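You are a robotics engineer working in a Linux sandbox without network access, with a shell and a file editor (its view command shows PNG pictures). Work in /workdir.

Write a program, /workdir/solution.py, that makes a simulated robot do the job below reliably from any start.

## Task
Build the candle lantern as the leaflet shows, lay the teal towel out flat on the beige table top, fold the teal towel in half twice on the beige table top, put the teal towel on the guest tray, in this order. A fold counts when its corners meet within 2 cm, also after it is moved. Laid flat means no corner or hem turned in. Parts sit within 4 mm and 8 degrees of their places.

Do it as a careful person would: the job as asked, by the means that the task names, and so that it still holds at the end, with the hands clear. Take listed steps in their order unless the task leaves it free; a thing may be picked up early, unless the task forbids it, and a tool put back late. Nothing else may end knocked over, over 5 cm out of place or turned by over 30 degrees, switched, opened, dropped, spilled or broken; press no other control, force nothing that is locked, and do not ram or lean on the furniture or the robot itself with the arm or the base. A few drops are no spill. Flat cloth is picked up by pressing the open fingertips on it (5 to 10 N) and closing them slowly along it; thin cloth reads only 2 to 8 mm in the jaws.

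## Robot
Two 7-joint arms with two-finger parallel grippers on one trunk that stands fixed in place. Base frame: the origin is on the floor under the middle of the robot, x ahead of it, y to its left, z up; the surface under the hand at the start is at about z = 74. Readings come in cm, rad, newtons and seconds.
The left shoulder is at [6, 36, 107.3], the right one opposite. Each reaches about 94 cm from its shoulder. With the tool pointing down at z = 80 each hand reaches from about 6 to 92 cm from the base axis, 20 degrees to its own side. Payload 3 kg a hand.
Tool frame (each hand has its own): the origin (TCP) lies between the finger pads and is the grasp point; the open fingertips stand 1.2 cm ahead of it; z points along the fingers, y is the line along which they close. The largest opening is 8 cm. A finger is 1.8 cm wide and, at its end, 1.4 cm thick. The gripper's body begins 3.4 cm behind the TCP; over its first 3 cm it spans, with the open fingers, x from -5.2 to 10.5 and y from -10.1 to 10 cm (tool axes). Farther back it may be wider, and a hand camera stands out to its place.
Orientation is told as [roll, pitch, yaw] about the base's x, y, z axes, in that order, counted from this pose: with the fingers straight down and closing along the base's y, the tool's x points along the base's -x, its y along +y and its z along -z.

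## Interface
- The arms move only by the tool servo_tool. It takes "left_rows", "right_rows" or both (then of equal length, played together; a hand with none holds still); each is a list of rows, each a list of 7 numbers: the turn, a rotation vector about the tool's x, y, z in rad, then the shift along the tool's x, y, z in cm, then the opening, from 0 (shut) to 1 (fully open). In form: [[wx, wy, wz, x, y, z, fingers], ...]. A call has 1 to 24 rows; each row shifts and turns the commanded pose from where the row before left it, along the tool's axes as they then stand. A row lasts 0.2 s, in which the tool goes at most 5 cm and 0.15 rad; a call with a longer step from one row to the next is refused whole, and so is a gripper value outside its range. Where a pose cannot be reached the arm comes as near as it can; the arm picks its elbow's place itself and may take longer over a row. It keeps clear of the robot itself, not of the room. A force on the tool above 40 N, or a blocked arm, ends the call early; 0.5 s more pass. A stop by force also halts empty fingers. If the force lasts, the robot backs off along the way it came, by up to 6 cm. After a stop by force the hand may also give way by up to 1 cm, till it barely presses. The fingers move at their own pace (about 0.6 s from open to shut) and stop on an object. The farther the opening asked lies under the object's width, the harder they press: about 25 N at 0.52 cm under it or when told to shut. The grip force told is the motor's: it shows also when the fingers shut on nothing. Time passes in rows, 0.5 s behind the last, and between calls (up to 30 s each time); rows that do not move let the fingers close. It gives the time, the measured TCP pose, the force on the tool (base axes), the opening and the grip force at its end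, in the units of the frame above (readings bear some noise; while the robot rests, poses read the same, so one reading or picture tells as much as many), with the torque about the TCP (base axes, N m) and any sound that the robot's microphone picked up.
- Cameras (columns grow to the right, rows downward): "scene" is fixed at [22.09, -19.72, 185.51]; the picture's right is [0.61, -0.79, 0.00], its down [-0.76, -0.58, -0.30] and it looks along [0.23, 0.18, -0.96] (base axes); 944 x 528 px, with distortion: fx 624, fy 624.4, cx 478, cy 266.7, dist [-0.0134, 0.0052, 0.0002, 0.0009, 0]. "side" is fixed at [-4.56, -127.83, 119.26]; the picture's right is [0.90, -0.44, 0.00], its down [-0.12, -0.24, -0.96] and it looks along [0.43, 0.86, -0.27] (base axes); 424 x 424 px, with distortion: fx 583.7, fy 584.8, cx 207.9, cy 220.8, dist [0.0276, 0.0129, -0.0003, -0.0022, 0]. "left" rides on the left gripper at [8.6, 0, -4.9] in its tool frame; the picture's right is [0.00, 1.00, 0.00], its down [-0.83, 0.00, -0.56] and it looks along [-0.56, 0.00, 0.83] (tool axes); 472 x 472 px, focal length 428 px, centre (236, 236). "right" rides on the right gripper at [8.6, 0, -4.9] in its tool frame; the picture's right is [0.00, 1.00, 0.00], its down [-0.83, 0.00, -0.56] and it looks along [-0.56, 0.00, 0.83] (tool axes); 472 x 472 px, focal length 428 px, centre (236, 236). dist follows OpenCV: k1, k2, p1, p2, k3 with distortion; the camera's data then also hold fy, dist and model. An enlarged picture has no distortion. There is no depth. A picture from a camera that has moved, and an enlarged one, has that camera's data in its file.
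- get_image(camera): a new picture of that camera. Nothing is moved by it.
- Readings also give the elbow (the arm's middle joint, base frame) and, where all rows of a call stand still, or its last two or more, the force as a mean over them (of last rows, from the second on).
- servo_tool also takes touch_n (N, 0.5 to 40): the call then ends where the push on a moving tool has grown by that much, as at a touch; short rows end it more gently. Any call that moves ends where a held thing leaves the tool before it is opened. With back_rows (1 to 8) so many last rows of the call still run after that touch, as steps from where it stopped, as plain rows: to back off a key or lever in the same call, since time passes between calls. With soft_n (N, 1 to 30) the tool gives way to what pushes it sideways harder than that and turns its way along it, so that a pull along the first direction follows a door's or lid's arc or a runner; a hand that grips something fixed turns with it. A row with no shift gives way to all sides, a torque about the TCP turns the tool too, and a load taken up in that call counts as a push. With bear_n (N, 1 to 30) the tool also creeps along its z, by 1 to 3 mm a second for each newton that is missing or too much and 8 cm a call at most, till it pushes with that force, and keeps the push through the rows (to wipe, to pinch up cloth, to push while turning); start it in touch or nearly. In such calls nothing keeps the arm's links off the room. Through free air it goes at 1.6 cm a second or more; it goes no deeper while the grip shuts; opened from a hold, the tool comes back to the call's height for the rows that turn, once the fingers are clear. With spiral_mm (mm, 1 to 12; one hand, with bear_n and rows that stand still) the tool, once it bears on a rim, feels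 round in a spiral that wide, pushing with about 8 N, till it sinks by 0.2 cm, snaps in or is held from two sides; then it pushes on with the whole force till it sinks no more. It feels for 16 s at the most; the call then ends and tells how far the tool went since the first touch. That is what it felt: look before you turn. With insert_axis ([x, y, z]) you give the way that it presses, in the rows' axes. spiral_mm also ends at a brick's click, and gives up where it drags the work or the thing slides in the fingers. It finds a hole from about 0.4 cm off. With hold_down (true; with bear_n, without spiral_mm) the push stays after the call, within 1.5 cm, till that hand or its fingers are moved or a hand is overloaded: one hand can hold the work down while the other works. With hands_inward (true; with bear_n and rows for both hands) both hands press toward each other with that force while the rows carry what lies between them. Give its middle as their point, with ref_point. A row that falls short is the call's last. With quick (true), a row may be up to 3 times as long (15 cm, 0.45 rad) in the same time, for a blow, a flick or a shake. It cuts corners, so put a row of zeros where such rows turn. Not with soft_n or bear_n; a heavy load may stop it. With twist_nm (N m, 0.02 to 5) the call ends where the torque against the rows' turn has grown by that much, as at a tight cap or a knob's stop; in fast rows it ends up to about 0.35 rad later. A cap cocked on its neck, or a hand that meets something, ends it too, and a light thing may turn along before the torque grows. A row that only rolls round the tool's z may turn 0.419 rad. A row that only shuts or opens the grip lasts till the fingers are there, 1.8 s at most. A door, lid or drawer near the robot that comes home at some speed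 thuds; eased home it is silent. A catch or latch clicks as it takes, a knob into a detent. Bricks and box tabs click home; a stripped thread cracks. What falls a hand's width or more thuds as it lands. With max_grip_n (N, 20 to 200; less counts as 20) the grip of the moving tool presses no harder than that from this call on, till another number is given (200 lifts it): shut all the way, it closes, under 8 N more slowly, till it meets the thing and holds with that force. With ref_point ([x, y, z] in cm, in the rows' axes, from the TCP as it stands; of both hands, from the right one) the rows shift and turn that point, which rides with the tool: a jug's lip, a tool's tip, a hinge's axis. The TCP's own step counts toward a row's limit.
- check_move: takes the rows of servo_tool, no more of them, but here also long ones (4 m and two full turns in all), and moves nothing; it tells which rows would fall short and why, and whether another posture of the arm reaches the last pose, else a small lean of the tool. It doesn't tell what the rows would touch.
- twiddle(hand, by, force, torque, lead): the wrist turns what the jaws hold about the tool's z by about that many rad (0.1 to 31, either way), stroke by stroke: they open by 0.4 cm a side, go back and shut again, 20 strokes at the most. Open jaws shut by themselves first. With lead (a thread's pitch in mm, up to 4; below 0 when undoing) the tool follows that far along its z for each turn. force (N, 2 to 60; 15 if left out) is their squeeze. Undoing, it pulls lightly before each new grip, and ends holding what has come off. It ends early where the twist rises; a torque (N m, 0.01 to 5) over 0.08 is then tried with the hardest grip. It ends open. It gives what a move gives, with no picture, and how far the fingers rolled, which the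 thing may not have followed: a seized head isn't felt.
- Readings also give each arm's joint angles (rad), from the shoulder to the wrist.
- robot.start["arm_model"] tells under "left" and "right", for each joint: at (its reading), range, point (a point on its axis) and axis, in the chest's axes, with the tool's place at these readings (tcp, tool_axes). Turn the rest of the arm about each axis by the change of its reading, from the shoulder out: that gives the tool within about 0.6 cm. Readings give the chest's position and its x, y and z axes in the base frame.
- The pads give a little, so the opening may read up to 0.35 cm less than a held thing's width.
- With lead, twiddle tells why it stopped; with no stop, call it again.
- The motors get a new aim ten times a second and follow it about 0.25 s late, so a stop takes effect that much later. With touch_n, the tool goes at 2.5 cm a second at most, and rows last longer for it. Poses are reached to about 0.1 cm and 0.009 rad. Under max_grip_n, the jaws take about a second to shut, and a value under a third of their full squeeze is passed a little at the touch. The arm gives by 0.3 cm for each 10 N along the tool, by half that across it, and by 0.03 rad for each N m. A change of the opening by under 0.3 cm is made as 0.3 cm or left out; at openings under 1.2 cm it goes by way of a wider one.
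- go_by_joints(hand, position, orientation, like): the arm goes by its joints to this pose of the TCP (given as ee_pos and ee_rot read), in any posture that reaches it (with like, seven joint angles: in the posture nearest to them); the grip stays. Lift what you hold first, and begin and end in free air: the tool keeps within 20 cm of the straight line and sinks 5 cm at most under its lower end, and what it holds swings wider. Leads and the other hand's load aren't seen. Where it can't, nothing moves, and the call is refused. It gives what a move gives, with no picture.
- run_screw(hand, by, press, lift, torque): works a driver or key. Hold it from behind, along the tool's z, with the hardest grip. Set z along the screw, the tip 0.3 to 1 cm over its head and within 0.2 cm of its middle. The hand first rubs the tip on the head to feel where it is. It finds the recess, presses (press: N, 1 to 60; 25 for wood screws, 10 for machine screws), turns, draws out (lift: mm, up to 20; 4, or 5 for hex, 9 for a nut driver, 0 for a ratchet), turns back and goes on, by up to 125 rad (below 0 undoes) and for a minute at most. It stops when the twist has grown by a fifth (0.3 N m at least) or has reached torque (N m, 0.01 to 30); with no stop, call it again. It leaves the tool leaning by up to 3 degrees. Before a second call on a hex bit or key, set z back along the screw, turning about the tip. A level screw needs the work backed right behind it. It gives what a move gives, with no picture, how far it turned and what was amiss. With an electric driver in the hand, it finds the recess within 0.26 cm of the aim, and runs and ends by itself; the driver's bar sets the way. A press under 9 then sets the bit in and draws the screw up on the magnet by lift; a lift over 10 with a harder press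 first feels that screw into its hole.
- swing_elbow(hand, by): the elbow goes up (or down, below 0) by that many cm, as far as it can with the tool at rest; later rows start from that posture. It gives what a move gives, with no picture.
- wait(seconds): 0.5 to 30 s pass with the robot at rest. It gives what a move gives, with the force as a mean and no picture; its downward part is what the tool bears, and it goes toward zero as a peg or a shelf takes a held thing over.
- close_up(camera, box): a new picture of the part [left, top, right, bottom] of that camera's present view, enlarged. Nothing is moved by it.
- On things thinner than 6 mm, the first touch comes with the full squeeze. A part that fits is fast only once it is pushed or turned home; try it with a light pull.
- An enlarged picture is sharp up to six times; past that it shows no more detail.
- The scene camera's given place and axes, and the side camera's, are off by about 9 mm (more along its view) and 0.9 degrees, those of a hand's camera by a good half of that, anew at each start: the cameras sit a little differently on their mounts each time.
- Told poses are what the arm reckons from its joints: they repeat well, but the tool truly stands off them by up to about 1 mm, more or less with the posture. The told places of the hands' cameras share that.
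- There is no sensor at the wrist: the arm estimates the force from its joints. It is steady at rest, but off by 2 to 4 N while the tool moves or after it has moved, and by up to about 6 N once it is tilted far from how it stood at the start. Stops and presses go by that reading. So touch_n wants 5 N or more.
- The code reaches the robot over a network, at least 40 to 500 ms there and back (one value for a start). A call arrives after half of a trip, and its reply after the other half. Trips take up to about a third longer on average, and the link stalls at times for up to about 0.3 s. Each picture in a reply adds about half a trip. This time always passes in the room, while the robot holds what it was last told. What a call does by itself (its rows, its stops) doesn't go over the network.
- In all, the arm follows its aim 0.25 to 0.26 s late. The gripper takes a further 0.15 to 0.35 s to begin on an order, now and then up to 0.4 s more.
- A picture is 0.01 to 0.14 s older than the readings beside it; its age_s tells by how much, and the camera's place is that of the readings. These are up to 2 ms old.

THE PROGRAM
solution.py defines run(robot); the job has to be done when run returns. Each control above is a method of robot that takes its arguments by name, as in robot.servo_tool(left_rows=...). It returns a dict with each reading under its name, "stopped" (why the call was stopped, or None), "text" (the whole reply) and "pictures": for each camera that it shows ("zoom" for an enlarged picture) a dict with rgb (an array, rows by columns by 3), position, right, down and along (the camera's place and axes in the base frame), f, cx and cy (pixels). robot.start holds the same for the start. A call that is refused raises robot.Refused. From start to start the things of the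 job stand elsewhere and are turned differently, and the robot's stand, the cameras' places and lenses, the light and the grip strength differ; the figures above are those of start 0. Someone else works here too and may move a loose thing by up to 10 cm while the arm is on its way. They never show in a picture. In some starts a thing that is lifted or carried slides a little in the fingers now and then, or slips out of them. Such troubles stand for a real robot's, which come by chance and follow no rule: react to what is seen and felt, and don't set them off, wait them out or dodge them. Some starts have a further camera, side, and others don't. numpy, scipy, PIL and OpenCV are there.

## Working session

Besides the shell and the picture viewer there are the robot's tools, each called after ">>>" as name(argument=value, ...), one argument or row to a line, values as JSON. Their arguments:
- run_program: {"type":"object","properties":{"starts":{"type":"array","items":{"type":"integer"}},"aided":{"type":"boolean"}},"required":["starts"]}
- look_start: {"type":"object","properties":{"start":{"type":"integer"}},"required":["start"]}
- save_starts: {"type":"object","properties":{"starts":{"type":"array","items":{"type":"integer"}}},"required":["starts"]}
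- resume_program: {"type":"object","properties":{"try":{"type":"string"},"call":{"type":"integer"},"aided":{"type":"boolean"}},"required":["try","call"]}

Start 0 reads:
t: 0.0
left_ee_pos: [61.33, 13.66, 102.2]
left_ee_rot: [0.0, 0.0, 0.0]
left_wrist_force: [0.0, 0.0, 0.0]
left_wrist_torque: [0.0, 0.0, 0.0]
left_finger_gap: 7.99
left_finger_force: 0.1
left_joint angles: [0.302, 0.192, 0.087, 1.951, -0.021, 1.0, 0.398]
left_elbow: [19.2, 31.1, 136.81]
right_ee_pos: [54.16, -36.9, 106.41]
right_ee_rot: [0.0, 0.0, 0.002]
right_wrist_force: [0.0, 0.0, 0.0]
right_wrist_torque: [0.0, 0.0, 0.0]
right_finger_gap: 7.99
right_finger_force: 0.1
right_joint angles: [-0.019, -0.188, 0.0, 2.302, 0.0, 1.03, -0.019]
right_elbow: [8.2, -36.01, 139.9]
chest position: [0.01, 0.01, 107.31]
chest axes: [[1.0, 0.0004, 0.0], [-0.0004, 1.0, 0.0], [0.0, 0.0, 1.0]]
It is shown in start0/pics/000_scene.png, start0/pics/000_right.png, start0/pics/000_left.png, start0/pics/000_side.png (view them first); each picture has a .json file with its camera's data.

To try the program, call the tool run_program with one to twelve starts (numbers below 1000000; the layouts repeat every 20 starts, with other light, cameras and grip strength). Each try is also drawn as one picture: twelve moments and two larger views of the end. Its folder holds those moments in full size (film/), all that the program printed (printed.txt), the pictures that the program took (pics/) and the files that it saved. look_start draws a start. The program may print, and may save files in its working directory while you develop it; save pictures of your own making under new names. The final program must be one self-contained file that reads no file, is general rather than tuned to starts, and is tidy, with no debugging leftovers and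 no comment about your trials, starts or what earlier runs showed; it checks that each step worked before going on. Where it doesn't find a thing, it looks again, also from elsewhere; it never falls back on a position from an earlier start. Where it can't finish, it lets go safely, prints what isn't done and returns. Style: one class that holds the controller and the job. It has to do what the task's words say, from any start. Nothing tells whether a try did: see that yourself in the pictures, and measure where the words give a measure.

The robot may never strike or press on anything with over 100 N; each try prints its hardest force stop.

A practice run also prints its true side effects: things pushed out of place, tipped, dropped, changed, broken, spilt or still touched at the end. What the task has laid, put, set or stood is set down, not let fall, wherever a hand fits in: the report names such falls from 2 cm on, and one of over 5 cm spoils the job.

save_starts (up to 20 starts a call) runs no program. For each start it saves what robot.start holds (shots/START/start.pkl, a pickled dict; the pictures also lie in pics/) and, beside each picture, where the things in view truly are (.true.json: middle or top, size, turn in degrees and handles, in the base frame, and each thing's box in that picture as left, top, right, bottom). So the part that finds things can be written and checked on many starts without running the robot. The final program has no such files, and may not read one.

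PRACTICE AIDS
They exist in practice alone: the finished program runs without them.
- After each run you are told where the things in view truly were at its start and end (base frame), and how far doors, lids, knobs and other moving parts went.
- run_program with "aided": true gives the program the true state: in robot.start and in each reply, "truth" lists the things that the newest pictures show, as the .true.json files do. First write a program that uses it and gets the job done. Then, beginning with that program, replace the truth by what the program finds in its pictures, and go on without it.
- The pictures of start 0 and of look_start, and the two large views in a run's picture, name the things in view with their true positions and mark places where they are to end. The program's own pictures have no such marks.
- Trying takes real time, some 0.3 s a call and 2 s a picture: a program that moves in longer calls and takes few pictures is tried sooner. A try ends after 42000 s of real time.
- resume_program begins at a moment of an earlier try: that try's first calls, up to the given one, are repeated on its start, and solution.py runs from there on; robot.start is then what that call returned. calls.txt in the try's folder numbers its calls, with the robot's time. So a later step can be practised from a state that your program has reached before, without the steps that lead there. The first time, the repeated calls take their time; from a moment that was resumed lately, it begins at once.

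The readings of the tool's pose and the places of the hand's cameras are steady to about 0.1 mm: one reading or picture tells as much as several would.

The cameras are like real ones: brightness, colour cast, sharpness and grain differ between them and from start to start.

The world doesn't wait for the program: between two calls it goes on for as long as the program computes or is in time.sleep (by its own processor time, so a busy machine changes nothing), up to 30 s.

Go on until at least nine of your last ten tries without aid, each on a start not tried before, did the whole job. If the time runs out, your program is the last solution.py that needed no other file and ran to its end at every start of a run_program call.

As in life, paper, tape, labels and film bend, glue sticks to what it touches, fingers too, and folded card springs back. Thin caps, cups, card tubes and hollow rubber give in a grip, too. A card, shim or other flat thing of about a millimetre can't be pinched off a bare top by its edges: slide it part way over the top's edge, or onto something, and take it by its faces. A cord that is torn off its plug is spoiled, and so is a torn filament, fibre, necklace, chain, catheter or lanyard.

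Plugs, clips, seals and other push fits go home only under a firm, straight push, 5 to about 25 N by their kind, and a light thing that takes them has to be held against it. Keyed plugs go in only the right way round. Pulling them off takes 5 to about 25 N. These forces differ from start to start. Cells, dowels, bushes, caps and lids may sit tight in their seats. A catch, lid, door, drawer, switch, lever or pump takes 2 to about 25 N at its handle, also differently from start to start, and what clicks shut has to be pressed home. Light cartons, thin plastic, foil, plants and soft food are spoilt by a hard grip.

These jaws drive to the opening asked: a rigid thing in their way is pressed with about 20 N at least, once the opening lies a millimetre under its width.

```bash
cd /workdir; ls -laR . | head -60; nproc; free -g; python3 -V; pip list 2>/dev/null | head -50
```

```text
.:
total 16
drwxr-xr-x  4 agent agent 4096 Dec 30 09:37 .
drwxr-xr-x 22 root  root  4096 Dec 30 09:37 ..
drwxr-xr-x  2 agent agent 4096 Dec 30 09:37 pics
drwxr-xr-x  3 agent agent 4096 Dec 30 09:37 start0

./pics:
total 8
drwxr-xr-x 2 agent agent 4096 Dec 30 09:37 .
drwxr-xr-x 4 agent agent 4096 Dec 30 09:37 ..

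./start0:
total 12
drwxr-xr-x 3 agent agent 4096 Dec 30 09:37 .
drwxr-xr-x 4 agent agent 4096 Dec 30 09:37 ..
drwxr-xr-x 2 agent agent 4096 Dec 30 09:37 pics

./start0/pics:
total 1508
drwxr-xr-x 2 agent agent   4096 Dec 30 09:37 .
drwxr-xr-x 3 agent agent   4096 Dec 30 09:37 ..
-rw-r--r-- 1 agent agent    193 Jan  1  1970 000_left.json
-rw-r--r-- 1 agent agent 267192 Jan  1  1970 000_left.png
-rw-r--r-- 1 agent agent    195 Jan  1  1970 000_right.json
-rw-r--r-- 1 agent agent 303414 Jan  1  1970 000_right.png
-rw-r--r-- 1 agent agent    275 Jan  1  1970 000_scene.json
-rw-r--r-- 1 agent agent 643912 Jan  1  1970 000_scene.png
-rw-r--r-- 1 agent agent    275 Jan  1  1970 000_side.json
-rw-r--r-- 1 agent agent 291491 Jan  1  1970 000_side.png
2
               total        used        free      shared  buff/cache   available
Mem:               3           0           3           0           0           3
Swap:              0           0           0
Python 3.13.15
```

View /workdir/start0/pics/000_scene.png

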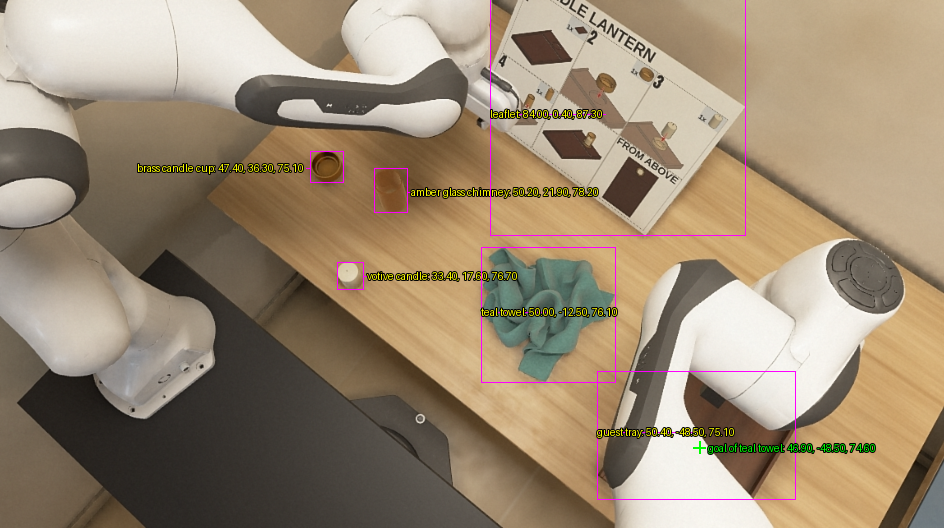

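View /workdir/start0/pics/000_left.png

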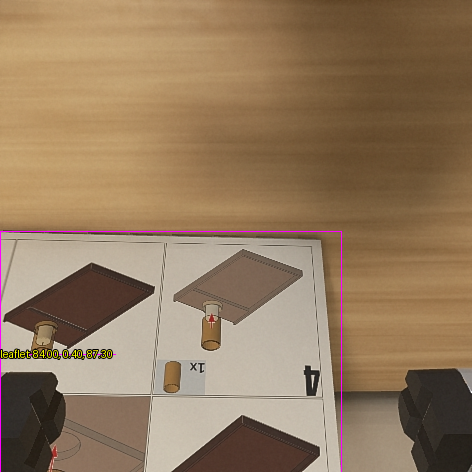

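View /workdir/start0/pics/000_right.png

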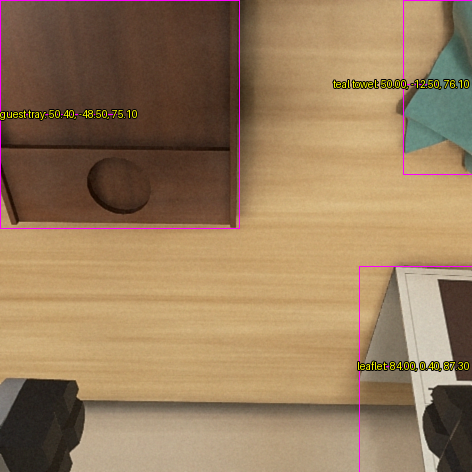

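View /workdir/start0/pics/000_side.png

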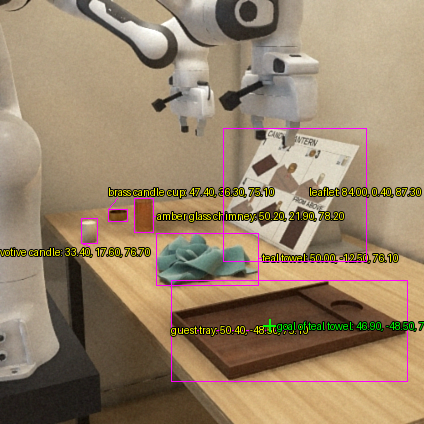

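>>> save_starts(
  starts=[0,1,2,3,4,5,6,7,8,9,10,11,12,13,14,15,16,17,18,19],
)

```text
shots/0: start.pkl, pics/000_scene.true.json, pics/000_right.true.json, pics/000_left.true.json, pics/000_side.true.json
shots/1: start.pkl, pics/000_scene.true.json, pics/000_right.true.json, pics/000_left.true.json, pics/000_side.true.json
shots/2: start.pkl, pics/000_scene.true.json, pics/000_right.true.json, pics/000_left.true.json, pics/000_side.true.json
shots/3: start.pkl, pics/000_scene.true.json, pics/000_right.true.json, pics/000_left.true.json, pics/000_side.true.json
shots/4: start.pkl, pics/000_scene.true.json, pics/000_right.true.json, pics/000_left.true.json, pics/000_side.true.json
shots/5: start.pkl, pics/000_scene.true.json, pics/000_right.true.json, pics/000_left.true.json, pics/000_side.true.json
shots/6: start.pkl, pics/000_scene.true.json, pics/000_right.true.json, pics/000_left.true.json, pics/000_side.true.json
shots/7: start.pkl, pics/000_scene.true.json, pics/000_right.true.json, pics/000_left.true.json, pics/000_side.true.json
shots/8: start.pkl, pics/000_scene.true.json, pics/000_right.true.json, pics/000_left.true.json, pics/000_side.true.json
shots/9: start.pkl, pics/000_scene.true.json, pics/000_right.true.json, pics/000_left.true.json, pics/000_side.true.json
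shots/10: start.pkl, pics/000_scene.true.json, pics/000_right.true.json, pics/000_left.true.json, pics/000_side.true.json
shots/11: start.pkl, pics/000_scene.true.json, pics/000_right.true.json, pics/000_left.true.json, pics/000_side.true.json
shots/12: start.pkl, pics/000_scene.true.json, pics/000_right.true.json, pics/000_left.true.json, pics/000_side.true.json
shots/13: start.pkl, pics/000_scene.true.json, pics/000_right.true.json, pics/000_left.true.json, pics/000_side.true.json
shots/14: start.pkl, pics/000_scene.true.json, pics/000_right.true.json, pics/000_left.true.json, pics/000_side.true.json
shots/15: start.pkl, pics/000_scene.true.json, pics/000_right.true.json, pics/000_left.true.json, pics/000_side.true.json
shots/16: start.pkl, pics/000_scene.true.json, pics/000_right.true.json, pics/000_left.true.json, pics/000_side.true.json
shots/17: start.pkl, pics/000_scene.true.json, pics/000_right.true.json, pics/000_left.true.json, pics/000_side.true.json
shots/18: start.pkl, pics/000_scene.true.json, pics/000_right.true.json, pics/000_left.true.json, pics/000_side.true.json
shots/19: start.pkl, pics/000_scene.true.json, pics/000_right.true.json, pics/000_left.true.json, pics/000_side.true.json
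```

```bash
cd /workdir; cat start0/pics/*.json; python3 -c "
import numpy, scipy, cv2, PIL; print(numpy.__version__, scipy.__version__, cv2.__version__, PIL.__version__)"; python3 -c "import matplotlib; print(matplotlib.__version__)"; python3 -c "import sklearn"; python3 -c "import torch"; python3 -c "import mujoco"; python3 -c "import skimage"; which gcc g++ cc
```

```text
{"position": [52.7, 13.68, 107.11], "right": [-0.0021, 1.0, -0.0008], "down": [0.8272, 0.0021, 0.5619], "along": [0.5619, 0.0005, -0.8272], "f": 427.6, "cx": 236.0, "cy": 236.0, "age_s": 0.031}{"position": [45.44, -37.04, 111.32], "right": [-0.0027, 1.0, -0.0016], "down": [0.8279, 0.0031, 0.5608], "along": [0.5608, 0.0002, -0.8279], "f": 427.6, "cx": 236.0, "cy": 236.0, "age_s": 0.053}{"position": [22.09, -19.72, 185.51], "right": [0.6107, -0.7919, 0.0], "down": [-0.7566, -0.5835, -0.2952], "along": [0.2337, 0.1803, -0.9554], "f": 624.0, "cx": 478.0, "cy": 266.7, "fy": 624.4, "dist": [-0.0134, 0.0052, 0.0002, 0.0009, 0], "model": "radial", "age_s": 0.029}{"position": [-4.56, -127.83, 119.26], "right": [0.8956, -0.4449, 0.0], "down": [-0.1182, -0.238, -0.964], "along": [0.4289, 0.8634, -0.2658], "f": 583.7, "cx": 207.9, "cy": 220.8, "fy": 584.8, "dist": [0.0276, 0.0129, -0.0003, -0.0022, 0], "model": "radial", "age_s": 0.053}2.3.5 1.16.1 4.12.0 12.3.0Traceback (most recent call last):
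  File "<string>", line 1, in <module>
    import matplotlib; print(matplotlib.__version__)
    ^^^^^^^^^^^^^^^^^
ModuleNotFoundError: No module named 'matplotlib'
Traceback (most recent call last):
  File "<string>", line 1, in <module>
    import sklearn
ModuleNotFoundError: No module named 'sklearn'
Traceback (most recent call last):
  File "<string>", line 1, in <module>
    import torch
ModuleNotFoundError: No module named 'torch'
Traceback (most recent call last):
  File "<string>", line 1, in <module>
    import skimage
ModuleNotFoundError: No module named 'skimage'
which: no gcc in (/usr/local/sbin:/usr/local/bin:/usr/sbin:/usr/bin:/sbin:/bin)
which: no g++ in (/usr/local/sbin:/usr/local/bin:/usr/sbin:/usr/bin:/sbin:/bin)
which: no cc in (/usr/local/sbin:/usr/local/bin:/usr/sbin:/usr/bin:/sbin:/bin)
```

```bash
cd /workdir; ls shots/0 shots/0/pics; cat shots/0/pics/000_scene.true.json; echo; python3 -c "
import pickle
s=pickle.load(open('shots/0/start.pkl','rb'))
for k,v in s.items():
    if k=='pictures':
        for c,p in v.items(): print(c,{a:(b if a!='rgb' else b.shape) for a,b in p.items()})
    else: print(k,':',v)
"
```

```text
shots/0:
pics
start.pkl

shots/0/pics:
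000_left.json
000_left.png
000_left.true.json
000_right.json
000_right.png
000_right.true.json
000_scene.json
000_scene.png
000_scene.true.json
000_side.json
000_side.png
000_side.true.json
{"time_s": 0.0, "things": [{"name": "brass candle cup", "centre": [47.4, 36.3, 75.1], "size": [5.8, 5.8, 2.2], "yaw": 120.0, "tilt": 0, "foot_top_z": [74.0, 76.2], "box": [310, 151, 343, 182]}, {"name": "votive candle", "centre": [33.4, 17.6, 76.7], "size": [3.7, 3.7, 5.4], "yaw": 42.0, "tilt": 0, "foot_top_z": [74.0, 79.4], "box": [337, 262, 363, 289]}, {"name": "amber glass chimney", "centre": [50.2, 21.9, 78.2], "size": [5.2, 5.2, 8.5], "yaw": -113.0, "tilt": 0, "foot_top_z": [74.0, 82.5], "box": [374, 168, 407, 212]}, {"name": "teal towel", "centre": [50.0, -12.5, 76.1], "corners": [[40.1, -21.3, 74.5], [60.7, -22.1, 74.3], [54.5, -1.1, 76.9], [43.5, -4.8, 74.3]], "top_z": 79.8, "own_corners": [[43.2, -10.2, 74.3], [52.0, 0.4, 75.0], [60.7, -22.1, 74.3], [38.8, -16.4, 75.2]], "lies_open": 0.27, "box": [481, 247, 615, 382]}, {"name": "beige table top", "top": [63.4, -14.0, 74.0], "size": [128.0, 68.0], "yaw": -90.0}, {"name": "guest tray", "top": [46.9, -48.5, 74.6], "size": [20.6, 26.5], "yaw": -90.0}, {"name": "leaflet", "centre": [84.0, 0.4, 87.3], "size": [42.0, 19.3, 26.5], "yaw": -92.0, "tilt": 0, "foot_top_z": [74.0, 100.5], "box": [490, -3, 745, 235]}, {"name": "guest tray", "centre": [50.4, -48.5, 75.1], "size": [22.0, 35.0, 2.2], "yaw": -90.0, "tilt": 0, "foot_top_z": [74.0, 76.2], "box": [597, 371, 795, 499]}]}
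stopped : None
text : t: 0.0
left_ee_pos: [61.33, 13.66, 102.2]
left_ee_rot: [0.0, 0.0, 0.0]
left_wrist_force: [0.0, 0.0, 0.0]
left_wrist_torque: [0.0, 0.0, 0.0]
left_finger_gap: 7.99
left_finger_force: 0.1
left_joint angles: [0.302, 0.192, 0.087, 1.951, -0.021, 1.0, 0.398]
left_elbow: [19.2, 31.1, 136.81]
right_ee_pos: [54.16, -36.9, 106.41]
right_ee_rot: [0.0, 0.0, 0.002]
right_wrist_force: [0.0, 0.0, 0.0]
right_wrist_torque: [0.0, 0.0, 0.0]
right_finger_gap: 7.99
right_finger_force: 0.1
right_joint angles: [-0.019, -0.188, 0.0, 2.302, 0.0, 1.03, -0.019]
right_elbow: [8.2, -36.01, 139.9]
chest position: [0.01, 0.01, 107.31]
chest axes: [[1.0, 0.0004, 0.0], [-0.0004, 1.0, 0.0], [0.0, 0.0, 1.0]]
t : 0.0
left_ee_pos : [61.33, 13.66, 102.2]
left_ee_rot : [0.0, 0.0, 0.0]
left_wrist_force : [0.0, 0.0, 0.0]
left_wrist_torque : [0.0, 0.0, 0.0]
left_finger_gap : 7.99
left_finger_force : 0.1
left_joint angles : [0.302, 0.192, 0.087, 1.951, -0.021, 1.0, 0.398]
left_elbow : [19.2, 31.1, 136.81]
right_ee_pos : [54.16, -36.9, 106.41]
right_ee_rot : [0.0, 0.0, 0.002]
right_wrist_force : [0.0, 0.0, 0.0]
right_wrist_torque : [0.0, 0.0, 0.0]
right_finger_gap : 7.99
right_finger_force : 0.1
right_joint angles : [-0.019, -0.188, 0.0, 2.302, 0.0, 1.03, -0.019]
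right_elbow : [8.2, -36.01, 139.9]
chest position : [0.01, 0.01, 107.31]
chest axes : [[1.0, 0.0004, 0.0], [-0.0004, 1.0, 0.0], [0.0, 0.0, 1.0]]
scene {'position': array([ 22.09, -19.72, 185.51]), 'right': array([ 0.6107, -0.7919,  0.    ]), 'down': array([-0.7566, -0.5835, -0.2952]), 'along': array([ 0.2337,  0.1803, -0.9554]), 'f': 624.0, 'cx': 478.0, 'cy': 266.7, 'fy': 624.4, 'dist': array([-0.0134,  0.0052,  0.0002,  0.0009,  0.    ]), 'model': 'radial', 'age_s': 0.029, 'rgb': (528, 944, 3)}
right {'position': array([ 45.44, -37.04, 111.32]), 'right': array([-0.0027,  1.    , -0.0016]), 'down': array([0.8279, 0.0031, 0.5608]), 'along': array([ 5.608e-01,  2.000e-04, -8.279e-01]), 'f': 427.6, 'cx': 236.0, 'cy': 236.0, 'age_s': 0.053, 'rgb': (472, 472, 3)}
left {'position': array([ 52.7 ,  13.68, 107.11]), 'right': array([-2.1e-03,  1.0e+00, -8.0e-04]), 'down': array([0.8272, 0.0021, 0.5619]), 'along': array([ 5.619e-01,  5.000e-04, -8.272e-01]), 'f': 427.6, 'cx': 236.0, 'cy': 236.0, 'age_s': 0.031, 'rgb': (472, 472, 3)}
side {'position': array([  -4.56, -127.83,  119.26]), 'right': array([ 0.8956, -0.4449,  0.    ]), 'down': array([-0.1182, -0.238 , -0.964 ]), 'along': array([ 0.4289,  0.8634, -0.2658]), 'f': 583.7, 'cx': 207.9, 'cy': 220.8, 'fy': 584.8, 'dist': array([ 0.0276,  0.0129, -0.0003, -0.0022,  0.    ]), 'model': 'radial', 'age_s': 0.053, 'rgb': (424, 424, 3)}
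arm_model : {'left': {'at': [0.30107, 0.19181, 0.08744, 1.95093, -0.02094, 0.99938, 0.39846], 'range': [[-2.86234, 2.86234], [-1.72788, 1.72788], [-2.86234, 2.86234], [0.10472, 3.03687], [-2.86234, 2.86234], [-0.57596, 3.12414], [-3.64774, 2.07694]], 'point': [[6.0, 36.0, 0.0], [6.0, 36.0, 0.0], [11.75, 34.21, 31.02], [19.25, 31.13, 29.45], [53.2, 17.04, 15.63], [53.2, 17.04, 15.63], [61.32, 13.64, 4.93]], 'axis': [[0.0, 0.0, -1.0], [0.2966, 0.955, 0.0], [-0.1821, 0.0566, -0.9817], [0.3774, 0.9259, -0.0167], [-0.7756, 0.3258, 0.5407], [0.3879, 0.9217, 0.0009], [-0.0005, -0.0008, 1.0]], 'slides': [False, False, False, False, False, False, False], 'tcp': [61.32, 13.65, -5.07], 'tool_axes': [[-1.0, -0.0002, -0.0005], [-0.0002, 1.0, 0.0008], [0.0005, 0.0008, -1.0]]}, 'right': {'at': [-0.01937, -0.1878, 0.00052, 2.30122, 0.00017, 1.02905, -0.01972], 'range': [[-2.86234, 2.86234], [-1.72788, 1.72788], [-2.86234, 2.86234], [0.10472, 3.03687], [-2.86234, 2.86234], [-0.57596, 3.12414], [-3.64774, 2.07694]], 'point': [[6.0, -36.0, 0.0], [6.0, -36.0, 0.0], [0.1, -35.89, 31.04], [8.2, -36.04, 32.58], [45.34, -36.74, 19.82], [45.34, -36.74, 19.82], [54.13, -36.91, 9.12]], 'axis': [[0.0, 0.0, 1.0], [0.0194, 0.9998, 0.0], [-0.1867, 0.0036, 0.9824], [0.019, 0.9998, -0.0001], [0.8562, -0.0163, -0.5163], [0.019, 0.9998, 0.0], [-0.0007, 0.0, -1.0]], 'slides': [False, False, False, False, False, False, False], 'tcp': [54.12, -36.91, -0.88], 'tool_axes': [[-1.0, -0.0006, 0.0007], [-0.0006, 1.0, 0.0], [-0.0007, 0.0, -1.0]]}}
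```

```bash
cd /workdir; mkdir -p tools v; cat > tools/mont.py <<'E'
import sys, cv2, numpy as np
def mont(ims, cols, w=None, labels=None):
    h0,w0=ims[0].shape[:2]
    if w is None: w=w0
    h=int(h0*w/w0)
    out=[]
    for i,im in enumerate(ims):
        s=min(w/im.shape[1],h/im.shape[0])
        r=cv2.resize(im,(int(im.shape[1]*s),int(im.shape[0]*s)),interpolation=cv2.INTER_AREA if s<1 else cv2.INTER_CUBIC)
        c=np.zeros((h,w,3),np.uint8); c[:r.shape[0],:r.shape[1]]=r
        if labels: cv2.putText(c,str(labels[i]),(4,16),cv2.FONT_HERSHEY_SIMPLEX,0.5,(0,0,255),2)
        out.append(c)
    while len(out)%cols: out.append(np.zeros((h,w,3),np.uint8))
    return np.vstack([np.hstack(out[i:i+cols]) for i in range(0,len(out),cols)])
if __name__=='__main__':
    o,cols,w=sys.argv[1],int(sys.argv[2]),int(sys.argv[3]); fs=sys.argv[4:]
    cv2.imwrite(o,mont([cv2.imread(f) for f in fs],cols,w,[f.split('/')[-1][:-4] if 'shots' not in f else f.split('/')[1] for f in fs]))
E
python3 tools/mont.py v/a.png 3 640 $(for i in $(seq 0 11); do echo shots/$i/pics/000_scene.png; done)
python3 tools/mont.py v/b.png 3 640 $(for i in $(seq 12 19); do echo shots/$i/pics/000_scene.png; done)
python3 - <<'E'
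import json,glob,pickle
for i in range(20):
    T={}
    for f in glob.glob(f'/workdir/shots/{i}/pics/*.true.json'):
        for t in json.load(open(f))['things']:
            T[t['name']+('_top' if 'top' in t else '')]=t
    s=pickle.load(open(f'/workdir/shots/{i}/start.pkl','rb'))
    print(i, 'L',s['left_ee_pos'],'R',s['right_ee_pos'],'chest',s['chest position'],'cam',s['pictures']['scene']['position'], s['pictures']['scene']['f'])
    for k,t in sorted(T.items()):
        print('    ',k[:14],t.get('centre',t.get('top')),t.get('size',''),t.get('yaw',''),t.get('lies_open',''), t.get('top_z',''))
E
```

```text
0 L [61.33, 13.66, 102.2] R [54.16, -36.9, 106.41] chest [0.01, 0.01, 107.31] cam [ 22.09 -19.72 185.51] 624.0
     amber glass ch [50.2, 21.9, 78.2] [5.2, 5.2, 8.5] -113.0  
     beige table to [63.4, -14.0, 74.0] [128.0, 68.0] -90.0  
     brass candle c [47.4, 36.3, 75.1] [5.8, 5.8, 2.2] 120.0  
     guest tray [50.4, -48.5, 75.1] [22.0, 35.0, 2.2] -90.0  
     guest tray_top [46.9, -48.5, 74.6] [20.6, 26.5] -90.0  
     leaflet [84.0, 0.4, 87.3] [42.0, 19.3, 26.5] -92.0  
     teal towel [50.0, -12.5, 76.1]   0.27 79.8
     votive candle [33.4, 17.6, 76.7] [3.7, 3.7, 5.4] 42.0  
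1 L [64.05, 20.16, 100.18] R [52.74, -29.08, 105.3] chest [-0.01, -0.0, 107.29] cam [ 28.23   1.28 187.13] 660.3
     amber glass ch [63.9, 37.5, 78.2] [5.2, 5.2, 8.5] 77.0  
     beige table to [63.4, -9.0, 74.0] [128.0, 68.0] -90.0  
     brass candle c [36.4, 31.9, 75.1] [5.8, 5.8, 2.2] 126.0  
     guest tray [50.4, -43.5, 75.1] [22.0, 35.0, 2.2] -90.0  
     guest tray_top [46.9, -43.5, 74.6] [20.6, 26.5] -90.0  
     leaflet [81.0, 9.7, 87.3] [42.0, 19.3, 26.5] -75.0  
     teal towel [49.1, -7.9, 76.0]   0.29 79.8
     votive candle [48.8, 30.5, 76.7] [3.7, 3.7, 5.4] -69.0  
2 L [62.8, 29.19, 106.94] R [48.92, -19.57, 99.89] chest [0.01, -0.02, 107.29] cam [ -8.56  -0.54 149.22] 395.6
     amber glass ch [54.3, 27.2, 78.2] [5.2, 5.2, 8.5] 126.0  
     beige table to [58.4, -4.0, 74.0] [128.0, 68.0] -90.0  
     brass candle c [40.6, 36.3, 75.1] [5.8, 5.8, 2.2] -168.0  
     guest tray [45.4, -38.5, 75.1] [22.0, 35.0, 2.2] -90.0  
     guest tray_top [41.9, -38.5, 74.6] [20.6, 26.5] -90.0  
     leaflet [75.9, 7.2, 87.3] [42.0, 19.3, 26.5] -103.0  
     teal towel [45.5, -5.3, 76.0]   0.29 80.0
     votive candle [52.4, 40.1, 76.7] [3.7, 3.7, 5.4] -110.0  
3 L [56.39, 17.01, 106.67] R [52.58, -22.41, 107.0] chest [0.01, -0.02, 107.29] cam [ 96.83 -23.39 216.55] 699.5
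     amber glass ch [48.2, 25.6, 78.2] [5.2, 5.2, 8.5] -119.0  
     beige table to [73.4, -9.0, 74.0] [128.0, 68.0] -90.0  
     brass candle c [50.6, 40.7, 75.1] [5.8, 5.8, 2.2] 177.0  
     guest tray [60.4, -43.5, 75.1] [22.0, 35.0, 2.2] -90.0  
     guest tray_top [56.9, -43.5, 74.6] [20.6, 26.5] -90.0  
     leaflet [85.2, 2.9, 87.3] [42.0, 19.3, 26.5] -91.0  
     teal towel [63.6, -11.4, 76.0]   0.28 80.2
     votive candle [66.5, 25.8, 76.7] [3.7, 3.7, 5.4] 173.0  
4 L [51.23, 32.39, 101.36] R [51.59, -20.2, 101.75] chest [0.0, -0.01, 107.31] cam [ 56.9  -20.9  182.86] 430.0
     amber glass ch [55.9, 36.1, 78.2] [5.2, 5.2, 8.5] 3.0  
     beige table to [58.4, 1.0, 74.0] [128.0, 68.0] -90.0  
     brass candle c [37.8, 37.5, 75.1] [5.8, 5.8, 2.2] -103.0  
     guest tray [45.4, -33.5, 75.1] [22.0, 35.0, 2.2] -90.0  
     guest tray_top [41.9, -33.5, 74.6] [20.6, 26.5] -90.0  
     leaflet [76.2, 13.8, 87.3] [42.0, 19.3, 26.5] -96.0  
     teal towel [41.7, 2.3, 76.0]   0.29 80.7
     votive candle [43.5, 45.8, 76.7] [3.7, 3.7, 5.4] -49.0  
5 L [55.45, 20.33, 104.24] R [61.45, -25.88, 102.49] chest [-0.01, 0.0, 107.31] cam [ 30.54  31.67 188.28] 447.1
     amber glass ch [45.7, 32.8, 78.2] [5.2, 5.2, 8.5] -49.0  
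     beige table to [73.4, -4.0, 74.0] [128.0, 68.0] -90.0  
     brass candle c [53.2, 52.3, 75.1] [5.8, 5.8, 2.2] 73.0  
     guest tray [60.4, -38.5, 75.1] [22.0, 35.0, 2.2] -90.0  
     guest tray_top [56.9, -38.5, 74.6] [20.6, 26.5] -90.0  
     leaflet [89.9, -3.2, 87.3] [42.0, 19.3, 26.5] -93.0  
     teal towel [61.1, -0.5, 75.9]   0.33 79.9
     votive candle [55.9, 35.4, 76.7] [3.7, 3.7, 5.4] -8.0  
6 L [56.58, 16.82, 102.72] R [64.86, -24.01, 103.37] chest [-0.01, 0.0, 107.3] cam [ 67.47 -37.22 216.84] 602.2
     amber glass ch [48.1, 29.2, 78.2] [5.2, 5.2, 8.5] 104.0  
     beige table to [73.4, -4.0, 74.0] [128.0, 68.0] -90.0  
     brass candle c [65.6, 37.3, 75.1] [5.8, 5.8, 2.2] 106.0  
     guest tray [60.4, -38.5, 75.1] [22.0, 35.0, 2.2] -90.0  
     guest tray_top [56.9, -38.5, 74.6] [20.6, 26.5] -90.0  
     leaflet [87.7, 13.2, 87.3] [42.0, 19.3, 26.5] -79.0  
     teal towel [63.7, 0.0, 76.1]   0.27 80.3
     votive candle [69.2, 21.6, 76.7] [3.7, 3.7, 5.4] 121.0  
7 L [61.77, 23.84, 98.15] R [56.14, -27.91, 108.41] chest [0.01, -0.01, 107.29] cam [ 12.34   5.4  180.26] 699.5
     amber glass ch [46.7, 36.1, 78.2] [5.2, 5.2, 8.5] 180.0  
     beige table to [68.4, -4.0, 74.0] [128.0, 68.0] -90.0  
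     brass candle c [59.7, 17.0, 75.1] [5.8, 5.8, 2.2] -93.0  
     guest tray [55.4, -38.5, 75.1] [22.0, 35.0, 2.2] -90.0  
     guest tray_top [51.9, -38.5, 74.6] [20.6, 26.5] -90.0  
     leaflet [87.8, -5.0, 87.3] [42.0, 19.3, 26.5] -91.0  
     teal towel [53.8, -9.6, 75.9]   0.31 79.7
     votive candle [41.7, 44.0, 76.7] [3.7, 3.7, 5.4] 171.0  
8 L [47.97, 27.49, 107.77] R [53.83, -15.83, 103.44] chest [-0.01, 0.01, 107.29] cam [-10.2   21.69 216.26] 699.5
     amber glass ch [45.5, 51.8, 78.2] [5.2, 5.2, 8.5] -46.0  
     beige table to [58.4, 1.0, 74.0] [128.0, 68.0] -90.0  
     brass candle c [31.5, 19.7, 75.1] [5.8, 5.8, 2.2] 111.0  
     guest tray [45.4, -33.5, 75.1] [22.0, 35.0, 2.2] -90.0  
     guest tray_top [41.9, -33.5, 74.6] [20.6, 26.5] -90.0  
     leaflet [77.2, 6.5, 87.3] [42.0, 19.3, 26.5] -101.0  
     teal towel [45.7, 2.8, 75.9]   0.29 79.8
     votive candle [56.5, 39.4, 76.7] [3.7, 3.7, 5.4] -72.0  
9 L [50.57, 20.8, 105.8] R [46.16, -26.71, 97.93] chest [-0.01, -0.0, 107.32] cam [ 64.34  -1.3  189.39] 699.5
     amber glass ch [69.7, 27.4, 78.2] [5.2, 5.2, 8.5] -159.0  
     beige table to [68.4, -9.0, 74.0] [128.0, 68.0] -90.0  
     brass candle c [56.5, 41.6, 75.1] [5.8, 5.8, 2.2] 63.0  
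     guest tray [55.4, -43.5, 75.1] [22.0, 35.0, 2.2] -90.0  
     guest tray_top [51.9, -43.5, 74.6] [20.6, 26.5] -90.0  
     leaflet [80.8, -1.4, 87.3] [42.0, 19.3, 26.5] -92.0  
     teal towel [54.2, -8.4, 76.1]   0.29 80.0
     votive candle [57.9, 30.3, 76.7] [3.7, 3.7, 5.4] 9.0  
10 L [60.44, 16.63, 106.33] R [54.82, -31.32, 105.77] chest [0.02, 0.01, 107.3] cam [ 50.12 -23.61 187.06] 456.0
     amber glass ch [61.8, 31.3, 78.2] [5.2, 5.2, 8.5] 113.0  
     beige table to [68.4, -14.0, 74.0] [128.0, 68.0] -90.0  
     brass candle c [50.5, 28.9, 75.1] [5.8, 5.8, 2.2] -127.0  
     guest tray [55.4, -48.5, 75.1] [22.0, 35.0, 2.2] -90.0  
     guest tray_top [51.9, -48.5, 74.6] [20.6, 26.5] -90.0  
     leaflet [84.4, -2.3, 87.3] [42.0, 19.3, 26.5] -86.0  
     teal towel [63.0, -11.5, 76.0]   0.28 79.8
     votive candle [41.0, 12.1, 76.7] [3.7, 3.7, 5.4] 88.0  
11 L [56.5, 28.89, 100.68] R [54.15, -14.42, 106.29] chest [0.0, 0.02, 107.3] cam [ 61.9  -26.56 179.81] 432.0
     amber glass ch [74.9, 35.7, 78.2] [5.2, 5.2, 8.5] -176.0  
     beige table to [68.4, 1.0, 74.0] [128.0, 68.0] -90.0  
     brass candle c [45.2, 34.3, 75.1] [5.8, 5.8, 2.2] 75.0  
     guest tray [55.4, -33.5, 75.1] [22.0, 35.0, 2.2] -90.0  
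     guest tray_top [51.9, -33.5, 74.6] [20.6, 26.5] -90.0  
     leaflet [87.9, 5.2, 87.3] [42.0, 19.3, 26.5] -85.0  
     teal towel [54.7, 2.2, 76.1]   0.28 80.1
     votive candle [57.8, 26.4, 76.7] [3.7, 3.7, 5.4] -149.0  
12 L [63.5, 24.52, 105.47] R [51.73, -19.98, 99.65] chest [-0.0, 0.01, 107.31] cam [ 15.54 -37.56 213.8 ] 699.5
     amber glass ch [62.3, 39.9, 78.2] [5.2, 5.2, 8.5] 136.0  
     beige table to [68.4, -4.0, 74.0] [128.0, 68.0] -90.0  
     brass candle c [50.3, 28.3, 75.1] [5.8, 5.8, 2.2] -128.0  
     guest tray [55.4, -38.5, 75.1] [22.0, 35.0, 2.2] -90.0  
     guest tray_top [51.9, -38.5, 74.6] [20.6, 26.5] -90.0  
     leaflet [86.6, -6.3, 87.3] [42.0, 19.3, 26.5] -84.0  
     teal towel [60.5, -1.6, 76.0]   0.3 80.1
     votive candle [53.5, 47.1, 76.7] [3.7, 3.7, 5.4] 121.0  
13 L [52.71, 34.87, 101.26] R [62.6, -14.16, 104.94] chest [0.01, 0.01, 107.31] cam [ 48.25 -16.77 226.04] 563.0
     amber glass ch [66.3, 54.0, 78.2] [5.2, 5.2, 8.5] -74.0  
     beige table to [78.4, 1.0, 74.0] [128.0, 68.0] -90.0  
     brass candle c [51.8, 30.7, 75.1] [5.8, 5.8, 2.2] 144.0  
     guest tray [65.4, -33.5, 75.1] [22.0, 35.0, 2.2] -90.0  
     guest tray_top [61.9, -33.5, 74.6] [20.6, 26.5] -90.0  
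     leaflet [90.8, 5.2, 87.3] [42.0, 19.3, 26.5] -89.0  
     teal towel [73.6, -1.9, 76.1]   0.29 79.8
     votive candle [63.9, 39.0, 76.7] [3.7, 3.7, 5.4] -90.0  
14 L [64.25, 22.98, 103.6] R [59.16, -32.7, 100.09] chest [0.0, -0.01, 107.29] cam [ 65.37 -20.96 188.32] 452.6
     amber glass ch [69.9, 23.5, 78.2] [5.2, 5.2, 8.5] -22.0  
     beige table to [78.4, -14.0, 74.0] [128.0, 68.0] -90.0  
     brass candle c [54.2, 28.6, 75.1] [5.8, 5.8, 2.2] -85.0  
     guest tray [65.4, -48.5, 75.1] [22.0, 35.0, 2.2] -90.0  
     guest tray_top [61.9, -48.5, 74.6] [20.6, 26.5] -90.0  
     teal towel [70.1, -18.7, 76.0]   0.3 80.1
     votive candle [71.6, 33.5, 76.7] [3.7, 3.7, 5.4] 105.0  
15 L [55.01, 33.19, 102.54] R [63.14, -15.29, 102.29] chest [-0.0, -0.0, 107.29] cam [ 68.16 -15.32 182.68] 444.3
     amber glass ch [72.5, 33.5, 78.2] [5.2, 5.2, 8.5] -124.0  
     beige table to [73.4, 1.0, 74.0] [128.0, 68.0] -90.0  
     brass candle c [52.6, 32.7, 75.1] [5.8, 5.8, 2.2] 36.0  
     guest tray [60.4, -33.5, 75.1] [22.0, 35.0, 2.2] -90.0  
     guest tray_top [56.9, -33.5, 74.6] [20.6, 26.5] -90.0  
     leaflet [91.1, -2.4, 87.3] [42.0, 19.3, 26.5] -96.0  
     teal towel [56.8, -3.9, 75.9]   0.33 79.9
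     votive candle [59.1, 41.0, 76.7] [3.7, 3.7, 5.4] 94.0  
16 L [53.52, 25.92, 107.35] R [50.99, -15.63, 103.72] chest [0.01, -0.01, 107.31] cam [ 77.63  42.4  215.3 ] 651.3
     amber glass ch [39.0, 28.6, 78.2] [5.2, 5.2, 8.5] -161.0  
     beige table to [68.4, -4.0, 74.0] [128.0, 68.0] -90.0  
     brass candle c [41.3, 46.2, 75.1] [5.8, 5.8, 2.2] 93.0  
     guest tray [55.4, -38.5, 75.1] [22.0, 35.0, 2.2] -90.0  
     guest tray_top [51.9, -38.5, 74.6] [20.6, 26.5] -90.0  
     leaflet [87.6, 14.5, 87.3] [42.0, 19.3, 26.5] -84.0  
     teal towel [64.4, -5.8, 76.1]   0.28 80.1
     votive candle [58.3, 35.6, 76.7] [3.7, 3.7, 5.4] -162.0  
17 L [52.31, 35.87, 100.87] R [60.57, -13.45, 108.12] chest [0.0, -0.0, 107.3] cam [ 87.94  11.76 182.72] 699.5
     amber glass ch [73.6, 34.1, 78.2] [5.2, 5.2, 8.5] 46.0  
     beige table to [68.4, 1.0, 74.0] [128.0, 68.0] -90.0  
     brass candle c [71.8, 50.3, 75.1] [5.8, 5.8, 2.2] -157.0  
     guest tray [55.4, -33.5, 75.1] [22.0, 35.0, 2.2] -90.0  
     guest tray_top [51.9, -33.5, 74.6] [20.6, 26.5] -90.0  
     leaflet [86.6, 5.5, 87.3] [42.0, 19.3, 26.5] -75.0  
     teal towel [58.8, 0.0, 75.9]   0.31 80.3
     votive candle [49.8, 44.0, 76.7] [3.7, 3.7, 5.4] 103.0  
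18 L [56.28, 14.57, 97.63] R [56.45, -30.23, 100.95] chest [-0.0, 0.0, 107.3] cam [ 70.95 -35.5  183.86] 450.0
     amber glass ch [68.1, 30.9, 78.2] [5.2, 5.2, 8.5] -30.0  
     beige table to [73.4, -14.0, 74.0] [128.0, 68.0] -90.0  
     brass candle c [45.7, 14.0, 75.1] [5.8, 5.8, 2.2] 26.0  
     guest tray [60.4, -48.5, 75.1] [22.0, 35.0, 2.2] -90.0  
     guest tray_top [56.9, -48.5, 74.6] [20.6, 26.5] -90.0  
     leaflet [93.0, -2.0, 87.3] [42.0, 19.3, 26.5] -86.0  
     teal towel [64.9, -14.2, 76.1]   0.28 80.1
     votive candle [77.5, 14.0, 76.7] [3.7, 3.7, 5.4] 110.0  
19 L [60.8, 12.83, 108.18] R [45.31, -28.75, 108.01] chest [-0.0, 0.01, 107.29] cam [ 18.36 -12.29 184.72] 699.5
     amber glass ch [40.5, 22.6, 78.2] [5.2, 5.2, 8.5] -159.0  
     beige table to [63.4, -9.0, 74.0] [128.0, 68.0] -90.0  
     brass candle c [56.5, 21.8, 75.1] [5.8, 5.8, 2.2] -158.0  
     guest tray [50.4, -43.5, 75.1] [22.0, 35.0, 2.2] -90.0  
     guest tray_top [46.9, -43.5, 74.6] [20.6, 26.5] -90.0  
     leaflet [77.7, -0.1, 87.3] [42.0, 19.3, 26.5] -102.0  
     teal towel [54.9, -3.2, 76.2]   0.27 80.0
     votive candle [41.8, 36.8, 76.7] [3.7, 3.7, 5.4] 57.0  
```

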